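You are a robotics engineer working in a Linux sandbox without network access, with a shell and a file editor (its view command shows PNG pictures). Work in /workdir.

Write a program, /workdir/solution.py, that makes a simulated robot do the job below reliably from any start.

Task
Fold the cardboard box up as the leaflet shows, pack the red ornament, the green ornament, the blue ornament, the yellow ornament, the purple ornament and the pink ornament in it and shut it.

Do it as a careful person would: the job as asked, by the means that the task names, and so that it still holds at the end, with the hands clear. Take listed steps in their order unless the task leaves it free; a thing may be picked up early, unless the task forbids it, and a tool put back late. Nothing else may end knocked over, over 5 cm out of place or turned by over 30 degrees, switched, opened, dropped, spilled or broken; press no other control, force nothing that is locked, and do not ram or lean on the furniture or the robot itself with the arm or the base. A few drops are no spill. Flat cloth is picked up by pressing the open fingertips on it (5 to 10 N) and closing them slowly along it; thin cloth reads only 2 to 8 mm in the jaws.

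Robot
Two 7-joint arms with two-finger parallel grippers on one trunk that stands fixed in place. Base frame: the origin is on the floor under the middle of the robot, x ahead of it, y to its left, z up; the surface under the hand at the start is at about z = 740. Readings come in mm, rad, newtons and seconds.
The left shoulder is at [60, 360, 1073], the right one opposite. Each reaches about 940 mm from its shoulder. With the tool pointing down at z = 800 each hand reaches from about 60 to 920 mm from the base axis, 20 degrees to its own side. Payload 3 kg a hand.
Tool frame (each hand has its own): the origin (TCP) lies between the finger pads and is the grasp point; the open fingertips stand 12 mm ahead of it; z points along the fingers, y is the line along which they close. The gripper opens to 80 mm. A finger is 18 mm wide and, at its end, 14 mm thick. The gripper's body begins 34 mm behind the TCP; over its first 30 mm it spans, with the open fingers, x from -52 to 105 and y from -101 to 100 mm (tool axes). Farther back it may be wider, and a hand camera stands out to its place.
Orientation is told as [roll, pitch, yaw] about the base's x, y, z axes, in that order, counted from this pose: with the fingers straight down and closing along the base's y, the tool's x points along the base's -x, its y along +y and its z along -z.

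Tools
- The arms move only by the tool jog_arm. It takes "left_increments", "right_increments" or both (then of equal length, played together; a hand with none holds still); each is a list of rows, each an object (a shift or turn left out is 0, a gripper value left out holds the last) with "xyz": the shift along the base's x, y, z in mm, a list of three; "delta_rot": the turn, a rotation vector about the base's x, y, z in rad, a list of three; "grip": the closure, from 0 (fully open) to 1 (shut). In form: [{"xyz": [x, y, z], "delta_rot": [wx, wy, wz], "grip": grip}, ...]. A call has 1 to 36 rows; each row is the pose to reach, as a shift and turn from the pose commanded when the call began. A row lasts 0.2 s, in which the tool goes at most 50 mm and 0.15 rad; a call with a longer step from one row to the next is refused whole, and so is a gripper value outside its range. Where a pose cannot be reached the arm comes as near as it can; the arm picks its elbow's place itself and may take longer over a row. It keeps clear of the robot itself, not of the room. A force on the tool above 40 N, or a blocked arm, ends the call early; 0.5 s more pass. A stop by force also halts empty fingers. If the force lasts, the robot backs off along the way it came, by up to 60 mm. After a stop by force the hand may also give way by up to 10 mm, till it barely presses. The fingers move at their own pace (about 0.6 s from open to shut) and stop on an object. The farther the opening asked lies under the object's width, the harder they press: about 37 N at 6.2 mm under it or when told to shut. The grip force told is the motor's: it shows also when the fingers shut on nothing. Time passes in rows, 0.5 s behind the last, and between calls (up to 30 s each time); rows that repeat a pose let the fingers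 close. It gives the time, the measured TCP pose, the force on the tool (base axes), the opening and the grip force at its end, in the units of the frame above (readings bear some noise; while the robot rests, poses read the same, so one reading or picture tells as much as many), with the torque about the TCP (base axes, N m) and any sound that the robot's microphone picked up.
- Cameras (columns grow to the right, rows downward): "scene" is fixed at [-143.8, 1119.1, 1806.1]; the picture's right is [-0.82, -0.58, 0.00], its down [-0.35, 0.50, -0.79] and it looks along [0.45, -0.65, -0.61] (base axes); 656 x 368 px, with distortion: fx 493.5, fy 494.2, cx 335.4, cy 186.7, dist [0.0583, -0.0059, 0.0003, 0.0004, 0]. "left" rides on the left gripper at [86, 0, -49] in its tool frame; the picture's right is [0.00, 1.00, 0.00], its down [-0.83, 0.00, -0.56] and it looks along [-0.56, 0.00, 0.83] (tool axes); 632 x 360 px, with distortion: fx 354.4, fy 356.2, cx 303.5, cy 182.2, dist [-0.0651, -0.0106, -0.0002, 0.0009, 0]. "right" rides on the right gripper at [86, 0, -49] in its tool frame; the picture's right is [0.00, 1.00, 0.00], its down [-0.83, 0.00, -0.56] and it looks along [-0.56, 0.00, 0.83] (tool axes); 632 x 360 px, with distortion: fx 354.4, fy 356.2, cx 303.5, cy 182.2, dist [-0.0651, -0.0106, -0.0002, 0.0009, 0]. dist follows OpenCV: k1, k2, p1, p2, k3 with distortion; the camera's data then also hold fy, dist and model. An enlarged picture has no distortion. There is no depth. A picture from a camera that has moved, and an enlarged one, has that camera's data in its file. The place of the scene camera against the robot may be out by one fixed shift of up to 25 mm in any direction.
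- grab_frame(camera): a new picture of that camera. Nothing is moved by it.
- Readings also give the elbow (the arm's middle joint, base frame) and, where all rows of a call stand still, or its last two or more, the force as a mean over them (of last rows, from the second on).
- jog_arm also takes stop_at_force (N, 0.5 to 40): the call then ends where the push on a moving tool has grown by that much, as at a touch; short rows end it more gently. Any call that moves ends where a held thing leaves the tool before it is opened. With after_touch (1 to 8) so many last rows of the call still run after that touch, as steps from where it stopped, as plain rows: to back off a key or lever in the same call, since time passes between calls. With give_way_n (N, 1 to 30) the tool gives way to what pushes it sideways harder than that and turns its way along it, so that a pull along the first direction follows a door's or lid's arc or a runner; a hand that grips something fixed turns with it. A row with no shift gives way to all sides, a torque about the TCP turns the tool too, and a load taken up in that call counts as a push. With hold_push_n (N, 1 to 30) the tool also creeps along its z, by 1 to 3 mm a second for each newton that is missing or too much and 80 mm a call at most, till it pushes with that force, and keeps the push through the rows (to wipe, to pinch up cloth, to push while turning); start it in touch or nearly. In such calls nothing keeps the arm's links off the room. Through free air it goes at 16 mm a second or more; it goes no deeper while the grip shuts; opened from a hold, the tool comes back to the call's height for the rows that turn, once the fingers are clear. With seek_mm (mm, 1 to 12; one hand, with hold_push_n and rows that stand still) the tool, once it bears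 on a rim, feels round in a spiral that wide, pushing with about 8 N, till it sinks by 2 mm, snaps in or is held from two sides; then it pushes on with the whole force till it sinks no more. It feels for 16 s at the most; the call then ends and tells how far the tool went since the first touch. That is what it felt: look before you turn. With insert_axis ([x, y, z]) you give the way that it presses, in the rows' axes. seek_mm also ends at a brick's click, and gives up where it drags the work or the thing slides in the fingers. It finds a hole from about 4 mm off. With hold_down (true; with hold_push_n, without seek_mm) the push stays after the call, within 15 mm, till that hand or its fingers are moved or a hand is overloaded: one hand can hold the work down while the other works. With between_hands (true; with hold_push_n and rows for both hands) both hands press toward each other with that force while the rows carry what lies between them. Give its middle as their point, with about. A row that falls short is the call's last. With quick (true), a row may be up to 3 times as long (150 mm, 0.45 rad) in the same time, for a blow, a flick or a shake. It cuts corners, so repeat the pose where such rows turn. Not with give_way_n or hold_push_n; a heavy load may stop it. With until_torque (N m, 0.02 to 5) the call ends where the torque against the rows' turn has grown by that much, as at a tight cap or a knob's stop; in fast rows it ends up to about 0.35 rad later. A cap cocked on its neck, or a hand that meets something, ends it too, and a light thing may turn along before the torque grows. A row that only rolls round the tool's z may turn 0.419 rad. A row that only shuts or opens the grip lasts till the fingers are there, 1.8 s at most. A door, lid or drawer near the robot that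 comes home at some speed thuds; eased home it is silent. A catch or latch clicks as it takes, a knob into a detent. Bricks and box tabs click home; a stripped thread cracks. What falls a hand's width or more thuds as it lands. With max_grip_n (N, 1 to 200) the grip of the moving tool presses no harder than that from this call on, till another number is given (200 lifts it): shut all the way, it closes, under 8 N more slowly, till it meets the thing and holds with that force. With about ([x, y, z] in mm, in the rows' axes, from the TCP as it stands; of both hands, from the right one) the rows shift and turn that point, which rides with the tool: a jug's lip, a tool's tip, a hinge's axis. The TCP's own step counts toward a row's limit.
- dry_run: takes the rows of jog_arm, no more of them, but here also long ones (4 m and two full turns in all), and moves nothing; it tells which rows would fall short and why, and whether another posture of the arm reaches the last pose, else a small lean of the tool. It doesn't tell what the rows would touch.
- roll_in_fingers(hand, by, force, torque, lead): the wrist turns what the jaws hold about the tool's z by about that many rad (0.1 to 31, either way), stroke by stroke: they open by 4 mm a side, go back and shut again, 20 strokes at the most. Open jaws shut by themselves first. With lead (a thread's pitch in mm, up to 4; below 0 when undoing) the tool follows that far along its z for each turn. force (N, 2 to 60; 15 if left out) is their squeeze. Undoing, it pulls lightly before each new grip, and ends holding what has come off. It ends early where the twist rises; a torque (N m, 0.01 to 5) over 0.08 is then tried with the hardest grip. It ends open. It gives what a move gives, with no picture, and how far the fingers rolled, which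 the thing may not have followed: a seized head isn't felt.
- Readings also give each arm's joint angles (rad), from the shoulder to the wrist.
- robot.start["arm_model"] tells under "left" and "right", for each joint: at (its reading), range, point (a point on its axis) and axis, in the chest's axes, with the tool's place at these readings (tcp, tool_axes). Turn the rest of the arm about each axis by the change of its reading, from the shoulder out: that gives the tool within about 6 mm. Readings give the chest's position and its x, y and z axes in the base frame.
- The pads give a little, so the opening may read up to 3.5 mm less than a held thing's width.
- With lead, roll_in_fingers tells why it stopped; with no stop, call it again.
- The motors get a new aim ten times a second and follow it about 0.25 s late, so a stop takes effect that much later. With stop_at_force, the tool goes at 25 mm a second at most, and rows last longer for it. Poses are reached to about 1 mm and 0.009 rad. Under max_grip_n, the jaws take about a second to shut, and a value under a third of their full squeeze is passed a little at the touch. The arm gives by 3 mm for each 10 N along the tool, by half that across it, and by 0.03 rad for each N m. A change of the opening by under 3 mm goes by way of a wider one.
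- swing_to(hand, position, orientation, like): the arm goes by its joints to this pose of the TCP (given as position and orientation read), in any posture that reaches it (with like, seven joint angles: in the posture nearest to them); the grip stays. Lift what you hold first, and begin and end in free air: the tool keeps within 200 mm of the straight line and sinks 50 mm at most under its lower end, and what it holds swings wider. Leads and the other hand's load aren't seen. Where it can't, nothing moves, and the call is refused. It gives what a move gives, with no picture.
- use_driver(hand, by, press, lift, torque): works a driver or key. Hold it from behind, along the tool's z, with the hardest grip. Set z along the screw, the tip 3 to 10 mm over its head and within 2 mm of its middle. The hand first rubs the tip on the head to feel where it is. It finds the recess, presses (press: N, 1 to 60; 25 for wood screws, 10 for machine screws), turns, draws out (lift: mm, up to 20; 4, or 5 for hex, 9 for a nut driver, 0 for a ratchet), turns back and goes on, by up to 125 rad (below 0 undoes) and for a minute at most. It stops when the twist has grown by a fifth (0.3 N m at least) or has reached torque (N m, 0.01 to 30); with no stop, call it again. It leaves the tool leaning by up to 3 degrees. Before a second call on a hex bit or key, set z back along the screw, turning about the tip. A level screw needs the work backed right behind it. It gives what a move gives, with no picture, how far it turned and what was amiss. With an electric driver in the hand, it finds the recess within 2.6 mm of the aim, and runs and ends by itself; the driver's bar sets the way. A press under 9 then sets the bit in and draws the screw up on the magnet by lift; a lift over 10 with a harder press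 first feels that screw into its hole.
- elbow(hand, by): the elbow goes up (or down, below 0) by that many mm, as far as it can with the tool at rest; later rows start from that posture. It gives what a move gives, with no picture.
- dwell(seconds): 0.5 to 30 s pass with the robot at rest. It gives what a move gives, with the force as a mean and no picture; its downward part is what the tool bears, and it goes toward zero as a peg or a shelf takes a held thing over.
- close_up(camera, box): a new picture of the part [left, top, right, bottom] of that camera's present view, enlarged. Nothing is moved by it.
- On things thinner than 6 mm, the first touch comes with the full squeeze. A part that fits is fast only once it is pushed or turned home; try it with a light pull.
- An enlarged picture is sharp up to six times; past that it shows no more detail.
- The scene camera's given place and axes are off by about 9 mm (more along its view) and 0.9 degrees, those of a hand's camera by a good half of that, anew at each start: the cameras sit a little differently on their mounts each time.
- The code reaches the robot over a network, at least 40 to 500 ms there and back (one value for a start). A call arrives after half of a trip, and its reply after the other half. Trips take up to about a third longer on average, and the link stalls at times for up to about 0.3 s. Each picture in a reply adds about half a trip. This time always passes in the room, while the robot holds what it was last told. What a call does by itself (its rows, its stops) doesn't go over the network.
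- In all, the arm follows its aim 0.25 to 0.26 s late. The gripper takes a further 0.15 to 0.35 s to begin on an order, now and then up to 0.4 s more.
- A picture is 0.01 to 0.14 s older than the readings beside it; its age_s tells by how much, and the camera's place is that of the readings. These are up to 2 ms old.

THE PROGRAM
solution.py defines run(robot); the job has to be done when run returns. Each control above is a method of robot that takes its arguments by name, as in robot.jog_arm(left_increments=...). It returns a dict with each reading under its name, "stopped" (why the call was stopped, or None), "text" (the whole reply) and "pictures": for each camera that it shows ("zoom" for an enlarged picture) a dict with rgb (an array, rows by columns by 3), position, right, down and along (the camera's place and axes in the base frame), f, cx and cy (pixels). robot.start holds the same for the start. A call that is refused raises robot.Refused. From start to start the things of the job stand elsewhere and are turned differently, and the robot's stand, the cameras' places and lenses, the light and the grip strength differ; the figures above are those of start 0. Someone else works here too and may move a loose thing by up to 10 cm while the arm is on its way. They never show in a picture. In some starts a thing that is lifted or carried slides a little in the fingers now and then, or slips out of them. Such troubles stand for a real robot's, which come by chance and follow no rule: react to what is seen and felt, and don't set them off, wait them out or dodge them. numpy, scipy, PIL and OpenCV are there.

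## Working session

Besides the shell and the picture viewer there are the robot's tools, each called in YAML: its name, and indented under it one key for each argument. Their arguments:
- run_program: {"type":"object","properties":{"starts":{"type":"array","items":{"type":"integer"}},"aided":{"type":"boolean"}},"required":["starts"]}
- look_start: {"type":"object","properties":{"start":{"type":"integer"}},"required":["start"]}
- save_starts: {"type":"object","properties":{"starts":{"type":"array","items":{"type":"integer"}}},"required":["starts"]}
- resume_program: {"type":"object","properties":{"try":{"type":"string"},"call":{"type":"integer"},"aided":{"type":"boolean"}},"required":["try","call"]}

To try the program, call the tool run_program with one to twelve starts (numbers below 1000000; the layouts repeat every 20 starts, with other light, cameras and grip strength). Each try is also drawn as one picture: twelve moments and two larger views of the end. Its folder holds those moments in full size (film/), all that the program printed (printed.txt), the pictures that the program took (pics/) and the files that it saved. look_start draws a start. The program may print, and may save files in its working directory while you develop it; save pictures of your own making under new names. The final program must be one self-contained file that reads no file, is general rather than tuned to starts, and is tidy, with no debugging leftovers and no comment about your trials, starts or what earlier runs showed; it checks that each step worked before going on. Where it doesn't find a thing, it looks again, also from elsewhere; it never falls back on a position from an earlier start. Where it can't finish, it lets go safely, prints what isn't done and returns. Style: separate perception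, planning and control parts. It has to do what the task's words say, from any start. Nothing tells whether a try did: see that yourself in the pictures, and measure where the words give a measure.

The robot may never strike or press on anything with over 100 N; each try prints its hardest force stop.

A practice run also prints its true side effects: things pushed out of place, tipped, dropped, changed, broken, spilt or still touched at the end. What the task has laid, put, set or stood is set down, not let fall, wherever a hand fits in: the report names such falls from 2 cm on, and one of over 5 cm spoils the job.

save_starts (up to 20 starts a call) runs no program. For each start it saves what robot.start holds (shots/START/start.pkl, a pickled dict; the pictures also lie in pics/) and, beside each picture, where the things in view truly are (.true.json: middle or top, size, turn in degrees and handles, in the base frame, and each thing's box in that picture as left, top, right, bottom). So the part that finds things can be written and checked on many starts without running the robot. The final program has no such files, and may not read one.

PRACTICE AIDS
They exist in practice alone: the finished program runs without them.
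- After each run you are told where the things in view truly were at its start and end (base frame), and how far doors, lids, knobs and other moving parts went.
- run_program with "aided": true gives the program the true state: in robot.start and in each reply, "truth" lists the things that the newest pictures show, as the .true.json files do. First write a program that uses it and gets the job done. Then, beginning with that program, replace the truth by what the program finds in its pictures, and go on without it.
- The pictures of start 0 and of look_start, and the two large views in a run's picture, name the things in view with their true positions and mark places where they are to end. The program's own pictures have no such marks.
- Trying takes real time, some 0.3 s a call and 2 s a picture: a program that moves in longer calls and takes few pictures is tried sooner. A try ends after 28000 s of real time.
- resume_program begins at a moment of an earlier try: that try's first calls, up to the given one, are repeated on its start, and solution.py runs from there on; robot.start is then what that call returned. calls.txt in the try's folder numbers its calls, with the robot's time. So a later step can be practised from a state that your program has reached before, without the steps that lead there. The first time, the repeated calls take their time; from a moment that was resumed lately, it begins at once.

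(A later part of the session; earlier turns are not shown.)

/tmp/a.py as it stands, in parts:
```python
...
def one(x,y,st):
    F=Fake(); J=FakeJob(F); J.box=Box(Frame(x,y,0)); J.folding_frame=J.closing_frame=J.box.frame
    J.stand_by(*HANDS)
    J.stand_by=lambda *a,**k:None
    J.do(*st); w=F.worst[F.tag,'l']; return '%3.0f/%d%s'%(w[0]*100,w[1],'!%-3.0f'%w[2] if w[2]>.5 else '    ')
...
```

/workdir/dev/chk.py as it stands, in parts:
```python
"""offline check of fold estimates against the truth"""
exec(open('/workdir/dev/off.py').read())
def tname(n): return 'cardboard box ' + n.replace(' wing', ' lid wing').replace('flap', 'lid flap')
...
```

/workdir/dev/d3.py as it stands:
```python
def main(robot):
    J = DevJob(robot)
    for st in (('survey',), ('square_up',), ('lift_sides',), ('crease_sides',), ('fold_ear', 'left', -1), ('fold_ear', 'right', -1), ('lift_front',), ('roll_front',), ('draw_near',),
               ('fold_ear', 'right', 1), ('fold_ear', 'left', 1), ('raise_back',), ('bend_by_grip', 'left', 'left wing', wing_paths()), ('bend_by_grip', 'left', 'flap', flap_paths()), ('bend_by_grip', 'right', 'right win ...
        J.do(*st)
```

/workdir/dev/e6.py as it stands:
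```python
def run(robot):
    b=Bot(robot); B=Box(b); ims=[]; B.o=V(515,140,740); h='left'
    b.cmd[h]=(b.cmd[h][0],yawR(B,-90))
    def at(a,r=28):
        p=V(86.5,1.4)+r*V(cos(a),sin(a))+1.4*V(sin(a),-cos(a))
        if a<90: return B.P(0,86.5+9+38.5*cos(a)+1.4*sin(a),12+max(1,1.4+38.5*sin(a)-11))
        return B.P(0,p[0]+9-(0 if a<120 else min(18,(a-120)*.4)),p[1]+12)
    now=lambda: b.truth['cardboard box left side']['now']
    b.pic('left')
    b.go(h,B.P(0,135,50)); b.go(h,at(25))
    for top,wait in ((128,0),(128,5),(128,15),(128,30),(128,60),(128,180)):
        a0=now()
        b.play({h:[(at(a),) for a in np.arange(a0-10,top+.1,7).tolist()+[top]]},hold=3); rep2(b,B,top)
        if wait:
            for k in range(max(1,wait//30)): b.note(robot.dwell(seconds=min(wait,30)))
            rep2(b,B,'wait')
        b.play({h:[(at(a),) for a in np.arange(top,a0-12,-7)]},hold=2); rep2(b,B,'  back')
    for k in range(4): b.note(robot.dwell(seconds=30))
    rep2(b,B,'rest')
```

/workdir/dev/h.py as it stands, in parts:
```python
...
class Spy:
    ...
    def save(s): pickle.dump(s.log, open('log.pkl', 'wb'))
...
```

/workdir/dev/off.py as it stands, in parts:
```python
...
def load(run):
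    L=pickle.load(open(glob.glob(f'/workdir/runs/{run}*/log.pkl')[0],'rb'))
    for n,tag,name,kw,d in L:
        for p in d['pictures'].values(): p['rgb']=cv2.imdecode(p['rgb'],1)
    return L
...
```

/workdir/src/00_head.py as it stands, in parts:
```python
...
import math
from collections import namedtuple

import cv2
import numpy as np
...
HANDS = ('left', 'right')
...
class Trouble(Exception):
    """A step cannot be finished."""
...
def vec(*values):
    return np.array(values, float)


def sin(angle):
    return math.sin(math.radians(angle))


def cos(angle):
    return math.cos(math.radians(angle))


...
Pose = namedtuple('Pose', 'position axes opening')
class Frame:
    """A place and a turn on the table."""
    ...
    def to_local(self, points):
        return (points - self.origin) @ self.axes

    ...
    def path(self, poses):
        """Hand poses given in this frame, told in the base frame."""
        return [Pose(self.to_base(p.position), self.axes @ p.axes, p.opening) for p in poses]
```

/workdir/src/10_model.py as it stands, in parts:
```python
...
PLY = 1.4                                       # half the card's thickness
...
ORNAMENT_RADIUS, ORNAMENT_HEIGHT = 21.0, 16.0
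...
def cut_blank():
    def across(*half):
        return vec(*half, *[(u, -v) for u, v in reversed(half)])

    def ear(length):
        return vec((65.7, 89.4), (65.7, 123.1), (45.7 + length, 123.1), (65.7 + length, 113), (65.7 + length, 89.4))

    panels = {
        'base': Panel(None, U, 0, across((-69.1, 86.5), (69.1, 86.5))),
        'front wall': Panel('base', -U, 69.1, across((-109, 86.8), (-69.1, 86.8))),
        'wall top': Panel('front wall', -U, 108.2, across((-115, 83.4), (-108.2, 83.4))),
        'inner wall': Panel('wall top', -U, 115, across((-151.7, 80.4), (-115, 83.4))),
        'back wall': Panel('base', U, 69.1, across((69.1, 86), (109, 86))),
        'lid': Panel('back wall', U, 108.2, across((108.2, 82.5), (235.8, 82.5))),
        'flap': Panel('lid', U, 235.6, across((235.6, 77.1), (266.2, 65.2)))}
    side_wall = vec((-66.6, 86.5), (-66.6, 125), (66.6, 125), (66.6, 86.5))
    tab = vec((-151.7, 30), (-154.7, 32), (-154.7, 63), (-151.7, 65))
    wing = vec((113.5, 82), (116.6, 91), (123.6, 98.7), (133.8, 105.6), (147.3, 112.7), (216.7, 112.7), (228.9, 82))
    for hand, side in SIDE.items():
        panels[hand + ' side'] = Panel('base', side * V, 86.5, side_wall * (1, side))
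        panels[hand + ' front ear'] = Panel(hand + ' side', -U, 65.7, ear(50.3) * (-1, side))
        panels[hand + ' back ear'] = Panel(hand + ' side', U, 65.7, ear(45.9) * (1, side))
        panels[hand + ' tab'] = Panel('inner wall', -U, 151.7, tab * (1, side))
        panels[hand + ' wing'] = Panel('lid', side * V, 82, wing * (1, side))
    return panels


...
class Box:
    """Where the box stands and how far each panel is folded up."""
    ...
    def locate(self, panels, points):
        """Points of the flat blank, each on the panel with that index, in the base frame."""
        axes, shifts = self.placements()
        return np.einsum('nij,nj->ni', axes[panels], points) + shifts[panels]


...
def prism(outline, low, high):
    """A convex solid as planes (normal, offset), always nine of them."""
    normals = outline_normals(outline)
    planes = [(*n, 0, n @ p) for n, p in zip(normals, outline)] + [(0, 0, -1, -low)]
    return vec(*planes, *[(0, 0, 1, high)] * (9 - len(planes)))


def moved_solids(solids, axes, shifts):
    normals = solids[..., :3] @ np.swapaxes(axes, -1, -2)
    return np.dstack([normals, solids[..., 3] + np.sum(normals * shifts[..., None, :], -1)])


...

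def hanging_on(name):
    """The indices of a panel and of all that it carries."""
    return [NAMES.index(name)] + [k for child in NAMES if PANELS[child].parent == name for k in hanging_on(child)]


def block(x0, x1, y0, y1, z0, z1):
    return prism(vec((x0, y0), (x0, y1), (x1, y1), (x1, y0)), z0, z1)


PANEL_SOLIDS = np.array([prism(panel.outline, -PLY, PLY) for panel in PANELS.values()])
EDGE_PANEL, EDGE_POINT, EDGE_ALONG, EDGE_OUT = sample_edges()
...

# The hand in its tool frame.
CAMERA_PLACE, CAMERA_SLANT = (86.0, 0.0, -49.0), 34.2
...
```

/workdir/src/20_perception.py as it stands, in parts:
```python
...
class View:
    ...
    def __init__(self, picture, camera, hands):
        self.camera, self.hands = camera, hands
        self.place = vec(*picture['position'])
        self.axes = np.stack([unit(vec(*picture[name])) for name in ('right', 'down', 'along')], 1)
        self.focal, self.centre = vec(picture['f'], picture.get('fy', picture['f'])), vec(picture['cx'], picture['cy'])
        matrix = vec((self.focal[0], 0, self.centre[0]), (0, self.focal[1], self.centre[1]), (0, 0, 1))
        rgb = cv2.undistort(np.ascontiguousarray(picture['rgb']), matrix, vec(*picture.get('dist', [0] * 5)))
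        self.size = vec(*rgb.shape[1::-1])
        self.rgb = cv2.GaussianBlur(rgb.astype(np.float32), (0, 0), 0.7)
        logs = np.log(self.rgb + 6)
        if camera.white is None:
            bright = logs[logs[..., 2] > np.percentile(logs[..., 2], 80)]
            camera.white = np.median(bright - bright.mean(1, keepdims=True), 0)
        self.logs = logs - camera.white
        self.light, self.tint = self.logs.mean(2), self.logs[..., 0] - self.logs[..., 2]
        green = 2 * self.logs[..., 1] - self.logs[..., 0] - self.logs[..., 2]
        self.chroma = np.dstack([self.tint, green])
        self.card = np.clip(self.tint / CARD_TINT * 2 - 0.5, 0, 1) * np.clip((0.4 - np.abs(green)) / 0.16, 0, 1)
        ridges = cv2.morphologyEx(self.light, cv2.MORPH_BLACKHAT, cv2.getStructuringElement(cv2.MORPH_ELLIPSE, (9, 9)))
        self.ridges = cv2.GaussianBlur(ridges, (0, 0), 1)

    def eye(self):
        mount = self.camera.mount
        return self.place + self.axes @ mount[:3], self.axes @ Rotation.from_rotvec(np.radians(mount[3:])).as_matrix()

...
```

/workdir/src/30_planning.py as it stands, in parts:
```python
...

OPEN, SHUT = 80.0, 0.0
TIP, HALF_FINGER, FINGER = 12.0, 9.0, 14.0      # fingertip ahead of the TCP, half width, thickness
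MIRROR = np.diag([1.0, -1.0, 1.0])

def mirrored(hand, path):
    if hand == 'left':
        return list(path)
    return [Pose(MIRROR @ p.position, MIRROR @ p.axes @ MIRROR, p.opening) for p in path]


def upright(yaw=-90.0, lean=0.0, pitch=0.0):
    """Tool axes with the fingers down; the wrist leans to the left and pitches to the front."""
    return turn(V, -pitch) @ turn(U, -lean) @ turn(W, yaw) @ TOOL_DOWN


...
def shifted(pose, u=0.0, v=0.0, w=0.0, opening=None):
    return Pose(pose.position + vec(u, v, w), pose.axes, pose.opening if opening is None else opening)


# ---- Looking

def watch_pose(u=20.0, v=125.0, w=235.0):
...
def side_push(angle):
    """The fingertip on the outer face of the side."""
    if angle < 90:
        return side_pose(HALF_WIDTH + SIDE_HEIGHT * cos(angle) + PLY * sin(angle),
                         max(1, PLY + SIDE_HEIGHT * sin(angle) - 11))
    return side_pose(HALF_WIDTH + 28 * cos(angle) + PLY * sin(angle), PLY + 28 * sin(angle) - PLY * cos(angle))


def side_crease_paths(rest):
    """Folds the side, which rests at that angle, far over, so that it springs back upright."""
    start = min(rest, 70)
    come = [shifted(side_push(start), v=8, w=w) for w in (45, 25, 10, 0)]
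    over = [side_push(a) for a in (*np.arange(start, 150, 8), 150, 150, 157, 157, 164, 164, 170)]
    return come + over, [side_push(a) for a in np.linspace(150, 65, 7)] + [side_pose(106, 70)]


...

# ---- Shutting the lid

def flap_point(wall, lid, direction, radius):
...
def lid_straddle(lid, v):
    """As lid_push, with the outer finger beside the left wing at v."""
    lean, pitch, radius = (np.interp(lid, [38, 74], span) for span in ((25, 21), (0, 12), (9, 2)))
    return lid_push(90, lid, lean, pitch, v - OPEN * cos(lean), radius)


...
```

```bash
cd /workdir && cp -r src src_bak_0750 && python3 - <<'EOF'
import re
def sub(f, a, b, n=1):
    s=open(f).read(); assert s.count(a)>=1, (f,a); open(f,'w').write(s.replace(a,b) if n==0 else s.replace(a,b,n))
M='src/10_model.py'
s=open(M).read()
i=s.index('def hanging_on'); j=s.index('def block')
s=s[:i]+'''def sample_faces(spacing=5.0):
    """Points all over the panels: the panel's index and the point."""
    grid = np.mgrid[-160:270:spacing, -125:125:spacing, 0:1].reshape(3, -1).T
    panels, points = np.nonzero(np.all(PANEL_SOLIDS[..., :3] @ grid.T < PANEL_SOLIDS[..., 3:], 1))
    return np.concatenate([panels, EDGE_PANEL]), np.concatenate([grid[points], EDGE_POINT])


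'''+s[j:]
i=s.index('# The hand in its tool frame.')
s=s[:i].rstrip('\n')+'''
CARD_PANEL, CARD_POINT = sample_faces()

# The hand in its tool frame.
OPEN, SHUT = 80.0, 0.0
TIP, HALF_FINGER, FINGER = 12.0, 9.0, 14.0      # fingertip ahead of the TCP, half width, thickness
CAMERA_PLACE, CAMERA_SLANT = (86.0, 0.0, -49.0), 34.2
FINGER_SOLIDS = np.array([block(-HALF_FINGER, HALF_FINGER, 0, FINGER, -34, TIP),
                          prism(vec((0, -5.5), (FINGER, -5.5), (26.5, -27), (26.5, -34), (0, -34)),
                                -HALF_FINGER, HALF_FINGER)[:, [2, 0, 1, 3]]])
BODY_SOLIDS = np.array([block(-20, 20, -101, 101, -45, -34), block(-31, 31, -101, 101, -115, -45),
                        block(-52, 0, -25, 25, -90, -45), block(0, 106, -26, 26, -90, -34), block(-57, 57, -57, 57, -330, -105)])


def hand_solids(pose, with_body=True):
    """The two fingers and, if wanted, the gripper's body, its camera and the wrist."""
    finger = moved_solids(FINGER_SOLIDS, np.eye(3), pose.opening / 2 * V)
    parts = [finger, finger * (1, -1, 1, 1)] + [BODY_SOLIDS] * with_body
    return moved_solids(np.concatenate(parts), pose.axes, pose.position)


def clearance(pose, points):
    """How far the hand stays from the nearest of the points."""
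    solids = hand_solids(pose)
    return np.min(np.max(solids[..., :3] @ points.T - solids[..., 3:], 1))
'''
open(M,'w').write(s)
P='src/30_planning.py'
sub(P,'''OPEN, SHUT = 80.0, 0.0
TIP, HALF_FINGER, FINGER = 12.0, 9.0, 14.0      # fingertip ahead of the TCP, half width, thickness
''','')
sub('src/20_perception.py','self.camera, self.hands = camera, hands','self.camera, self.hands = camera, hands + (0, 0, 0, 5)')
sub(P,'''# ---- Looking
''','''def descent(pose):
    """The way down to a pose, slow enough at its end to touch softly."""
    return [shifted(pose, w=w) for w in (30, 14, 9, 6, 4.8, 3.6, 2.4, 1.2, 0)]


# ---- Looking
''')
sub(P,'''def side_crease_paths(rest):
    """Folds the side, which rests at that angle, far over, so that it springs back upright."""
    start = min(rest, 70)
    come = [shifted(side_push(start), v=8, w=w) for w in (45, 25, 10, 0)]
    over = [side_push(a) for a in (*np.arange(start, 150, 8), 150, 150, 157, 157, 164, 164, 170)]''','''def side_crease_paths():
    """Folds the side far over, so that it springs back upright."""
    come = [shifted(side_push(20), v=8, w=w) for w in (70, 45, 25, 10, 0)]
    over = [side_push(a) for a in (*range(20, 150, 8), 150, 150, 157, 157, 164, 164, 170)]''')
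sub(P,'''# ---- Shutting the lid
''','''# ---- Packing.  These poses are the right hand's own, not mirrored.

FLOOR = 2 * PLY
GRIP_DEPTH = 9.0                                # how far the fingertips reach down an ornament
PICK_OPENING, PUT_OPENING = 60.0, 45.5
CARRY_LEVEL = 66.0                              # of the face, which takes the ornament just over the walls
PACKING_ROOM = vec((-30, -55), (36, 55))        # for the ornaments' middles, clear of the flap and the wings

# u, v and the hand's yaw, in an order that leaves the fingers room beside each ornament.
SLOTS = ((36, 13, 27), (-7, -8, -11), (13, 55, 83), (36, -37, -52), (-30, 36, -18), (-12, -55, 67))


def ornament_grip(face, yaw, opening):
    """Jaws round the ornament whose face has its middle there."""
    return Pose(face + (TIP - GRIP_DEPTH) * W, upright(yaw), opening)


def at_level(pose, level):
    """The grip, raised or lowered till the face is at that level."""
    return shifted(pose, w=level + TIP - GRIP_DEPTH - pose.position[2])


def obstacles(box, faces):
    """Points on the card and on the rims of those ornaments, in the box frame."""
    rim = ORNAMENT_RADIUS * vec(*[(cos(a), sin(a), 0) for a in range(0, 360, 10)])
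    return np.concatenate([box.frame.to_local(box.locate(CARD_PANEL, CARD_POINT))] + [face + rim for face in faces])


def pick_pose(box, face, others):
    """The grip on an ornament that keeps the hand clear of the box and of the other ornaments."""
    points = obstacles(box, others)

    def merit(choice):
        yaw, opening = choice
        return min(clearance(ornament_grip(face, *choice), points), 8) + opening / 5 - abs(yaw - 45) / 90

    return ornament_grip(face, *max(product(range(-75, 106, 15), (PICK_OPENING, 50)), key=merit))


def put_pose(box, packed):
    """Where the next ornament goes: in or near its slot, else wherever there is room, else on top of another one."""
    points = obstacles(box, packed)

    def room(u, v, yaw, level=FLOOR):
        face = vec(u, v, level + ORNAMENT_HEIGHT)
        gaps = [np.linalg.norm((face - other)[:2]) - 2 * ORNAMENT_RADIUS for other in packed if other[2] > level + 6]
        pose = ornament_grip(face, yaw, PUT_OPENING)
        return min(clearance(pose, points), *gaps, 5), pose

    def best(choices):
        return max((room(*choice) for choice in choices), key=lambda found: round(found[0]))

    u, v, yaw = next((slot for slot in SLOTS if all(np.linalg.norm(slot[:2] - face[:2]) > 15 for face in packed)))
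    yaws = range(-75, 91, 15)
    near = [(*np.clip((u + du, v + dv), *PACKING_ROOM), yaw + dyaw) for dyaw, du, dv in product((0, -8, 8), *[(0, -2, 2)] * 2)]
    anywhere = product(*np.linspace(*PACKING_ROOM, 12).T, yaws)
    on_top = [(*np.clip(face[:2], *PACKING_ROOM), yaw, FLOOR + ORNAMENT_HEIGHT) for face in packed for yaw in yaws]
    for choices in (near, anywhere, on_top):
        spare, pose = best(choices)
        if spare >= 2:
            return pose
    raise Trouble('there is no room for it in the box')


# ---- Shutting the lid
''')
sub('src/00_head.py','from collections import namedtuple\n','from collections import namedtuple\nfrom itertools import product\n')
EOF
python3 - <<'EOF'
exec(open('/workdir/dev/off.py').read())
import json
print(len(CARD_POINT))
for wall in (42,44,47):
    box=Box(Frame(500,140,0),{'left side':88,'right side':88,'front wall':90,'wall top':81,'inner wall':99,'back wall':wall,'lid':3,'flap':54,'left wing':51,'right wing':51,**{h+e:92 for h in HANDS for e in (' front ear',' back ear')}})
    packed=[]; out=[]
    for u,v,yaw in SLOTS:
        t=time.time(); f=vec(u,v,18.8)
        c=clearance(ornament_grip(f,yaw,PUT_OPENING),obstacles(box,packed)); p=put_pose(box,packed); packed.append(p.position-3*W)
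        out.append('%.1f %s %.2fs'%(c,p.position[:2]-(u,v),time.time()-t))
    print(wall,out)
t=time.time()
for f in ((-150,-170),(0,-170),(110,-170),(110,-250),(60,-125)):
    p=pick_pose(box,vec(*f,22),[vec(f[0]-76,f[1],22),vec(f[0],f[1]-76,22)]); print(f,round(math.degrees(math.atan2(-p.axes[1,0],-p.axes[0,0]))),p.opening)
print(time.time()-t)
for s in range(10):
    T={}
    for l in load('061_start%d'%s):
        for t in l[4].get('truth') or []: T[t['name']]=t
    print(s,[(k[:12],t.get('centre') or t.get('top'),t.get('size')) for k,t in T.items() if 'shirt' in k or 'tray' in k][:3])
EOF
```

```text
4900
42 ['8.0 [0. 0.] 0.01s', '8.2 [0. 0.] 0.01s', '5.8 [0. 0.] 0.01s', '0.2 [0. 0.] 0.01s', '5.0 [0. 0.] 0.01s', '4.6 [0. 0.] 0.01s']
44 ['8.0 [0. 0.] 0.01s', '8.2 [0. 0.] 0.01s', '4.0 [-2.  0.] 0.01s', '-1.4 [0. 0.] 0.01s', '3.1 [0. 0.] 0.01s', '4.6 [0. 0.] 0.01s']
47 ['8.0 [0. 0.] 0.01s', '8.2 [0. 0.] 0.01s', '1.4 [-2. -2.] 0.01s', '-3.7 [-48. -18.] 0.62s', '3.8 [ 0. -1.] 0.61s', '1.8 [48. 68.] 0.64s']
(-150, -170) 45 60.0
(0, -170) 45 60.0
(110, -170) 45 60.0
(110, -250) 45 60.0
(60, -125) 75 60.0
0.04618072509765625
0 [('blue t-shirt', [477.0, -310.0, 766.0], None), ('folded red t', [707.0, -268.0, 750.0], [180.0, 199.0, 20.0]), ('grey tray', [468.0, -310.0, 760.0], [245.0, 228.0, 40.0])]
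1 [('folded red t', [657.0, -318.0, 750.0], [180.0, 199.0, 20.0]), ('blue t-shirt', [427.0, -360.0, 766.0], None), ('grey tray', [418.0, -360.0, 760.0], [245.0, 228.0, 40.0])]
2 [('folded red t', [607.0, -268.0, 750.0], [180.0, 199.0, 20.0]), ('blue t-shirt', [377.0, -310.0, 766.0], None), ('grey tray', [368.0, -310.0, 760.0], [245.0, 228.0, 40.0])]
3 [('blue t-shirt', [477.0, -310.0, 766.0], None), ('grey tray', [468.0, -310.0, 760.0], [245.0, 228.0, 40.0]), ('folded red t', [707.0, -268.0, 750.0], [180.0, 199.0, 20.0])]
4 [('blue t-shirt', [377.0, -310.0, 766.0], None), ('folded red t', [607.0, -268.0, 750.0], [180.0, 199.0, 20.0]), ('grey tray', [368.0, -310.0, 760.0], [245.0, 228.0, 40.0])]
5 [('blue t-shirt', [577.0, -310.0, 766.0], None), ('grey tray', [568.0, -310.0, 760.0], [245.0, 228.0, 40.0]), ('folded red t', [807.0, -268.0, 750.0], [180.0, 199.0, 20.0])]
6 [('folded red t', [657.0, -268.0, 750.0], [180.0, 199.0, 20.0]), ('blue t-shirt', [427.0, -310.0, 766.0], None), ('grey tray', [418.0, -310.0, 760.0], [245.0, 228.0, 40.0])]
7 [('folded red t', [657.0, -268.0, 750.0], [180.0, 199.0, 20.0]), ('blue t-shirt', [427.0, -310.0, 766.0], None), ('green t-shir', [451.0, 434.0, 766.0], None)]
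8 [('green t-shir', [451.0, 384.0, 766.0], None), ('cream tray', [460.0, 385.0, 760.0], [245.0, 228.0, 40.0]), ('blue t-shirt', [427.0, -360.0, 766.0], None)]
9 [('blue t-shirt', [427.0, -310.0, 766.0], None), ('folded red t', [657.0, -268.0, 750.0], [180.0, 199.0, 20.0]), ('grey tray', [418.0, -310.0, 760.0], [245.0, 228.0, 40.0])]
```

```bash
cd /workdir && cat > dev/slots.py <<'EOF'
exec(open('/workdir/dev/off.py').read())
from scipy.interpolate import RegularGridInterpolator as RGI
import os
us=np.arange(-30,39,4.); vs=np.arange(-56,57,4.); ys=np.arange(-100,101,5.)
def mk(wall): return Box(Frame(500,140,0),{'left side':88,'right side':88,'front wall':90,'wall top':81,'inner wall':99,'back wall':wall,'lid':3,'flap':54,'left wing':51,'right wing':51,**{h+e:93 for h in HANDS for e in (' front ear',' back ear')}})
if not os.path.exists('dev/tab.npy'):
    P=obstacles(mk(46),[]); P=P[P[:,2]>12]
    T=np.array([[[clearance(ornament_grip(vec(u,v,18.8),y,PUT_OPENING),P) for y in ys] for v in vs] for u in us]); np.save('dev/tab.npy',T)
T=np.load('dev/tab.npy'); F=RGI((us,vs,ys),T)
def score(X):  # X (n,6,3)
    c=F(X); terms=[c]
    for i in range(6):
        a=np.radians(X[:,i,2]); ex=np.stack([np.cos(a),np.sin(a)],1); ey=np.stack([-np.sin(a),np.cos(a)],1)
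        for j in range(i):
            d=X[:,j,:2]-X[:,i,:2]; x=np.abs((d*ex).sum(1))-9; y=np.abs(np.abs((d*ey).sum(1))-29.75)-7
            terms+= [(np.hypot(np.maximum(x,0),np.maximum(y,0))-21)[:,None],(np.linalg.norm(d,axis=1)-42)[:,None]]
    t=np.concatenate(terms,1); return t.min(1), -np.log(np.exp(-t*1.5).sum(1))/1.5
rng=np.random.default_rng(int(sys.argv[1])); lo=vec(-30,-55,-100); hi=vec(38,55,100)
X=rng.uniform(lo,hi,(1500,6,3)); s=score(X)[1]
N=2500
for k in range(N):
    Tm=1.5*(1-k/N)**2+.01; Y=X.copy(); i=rng.integers(6)
    if rng.random()<.1:
        j=rng.integers(6); Y[:,[i,j]]=Y[:,[j,i]]
    else:
        Y[:,i]+=rng.normal(size=(len(X),3))*vec(1,1,4)*rng.choice([.5,2,8,25]); 
        if k>N/2: Y+=rng.normal(size=X.shape)*.2
        Y=np.clip(Y,lo,hi)
    t=score(Y)[1]; ok=t-s>Tm*np.log(rng.random(len(X))); X[ok],s[ok]=Y[ok],t[ok]
m=score(X)[0]
for k in np.argsort(-s)[:6]: print('%.1f %.1f'%(m[k],s[k]),[tuple(int(round(x)) for x in r) for r in X[k]])
EOF
time python3 dev/slots.py 0
```

```text
4.1 2.9 [(-30, -24, -24), (-10, 55, -71), (4, -55, -72), (2, 9, 77), (38, -24, 1), (38, 39, 0)]
4.1 2.9 [(1, -9, -20), (38, 19, 30), (38, -38, -35), (8, 55, 88), (-30, 27, -5), (-11, -55, 66)]
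3.7 2.9 [(15, -1, 54), (-30, 11, 23), (-10, 55, -86), (38, 39, 28), (-11, -47, 66), (38, -41, -34)]
4.0 2.9 [(-30, -10, -19), (-11, 45, 63), (15, 1, -20), (-10, -53, -72), (38, 41, 35), (38, -39, -31)]
3.8 2.9 [(-30, 13, 10), (14, -2, 14), (-9, 55, 86), (-14, -47, 53), (38, 38, 21), (38, -41, -34)]
3.6 2.9 [(13, -3, 20), (-30, 13, -22), (-10, -48, 99), (-9, 55, -96), (38, 37, 19), (38, -41, -35)]
real	0m14.746s
user	0m14.851s
sys	0m0.056s
```

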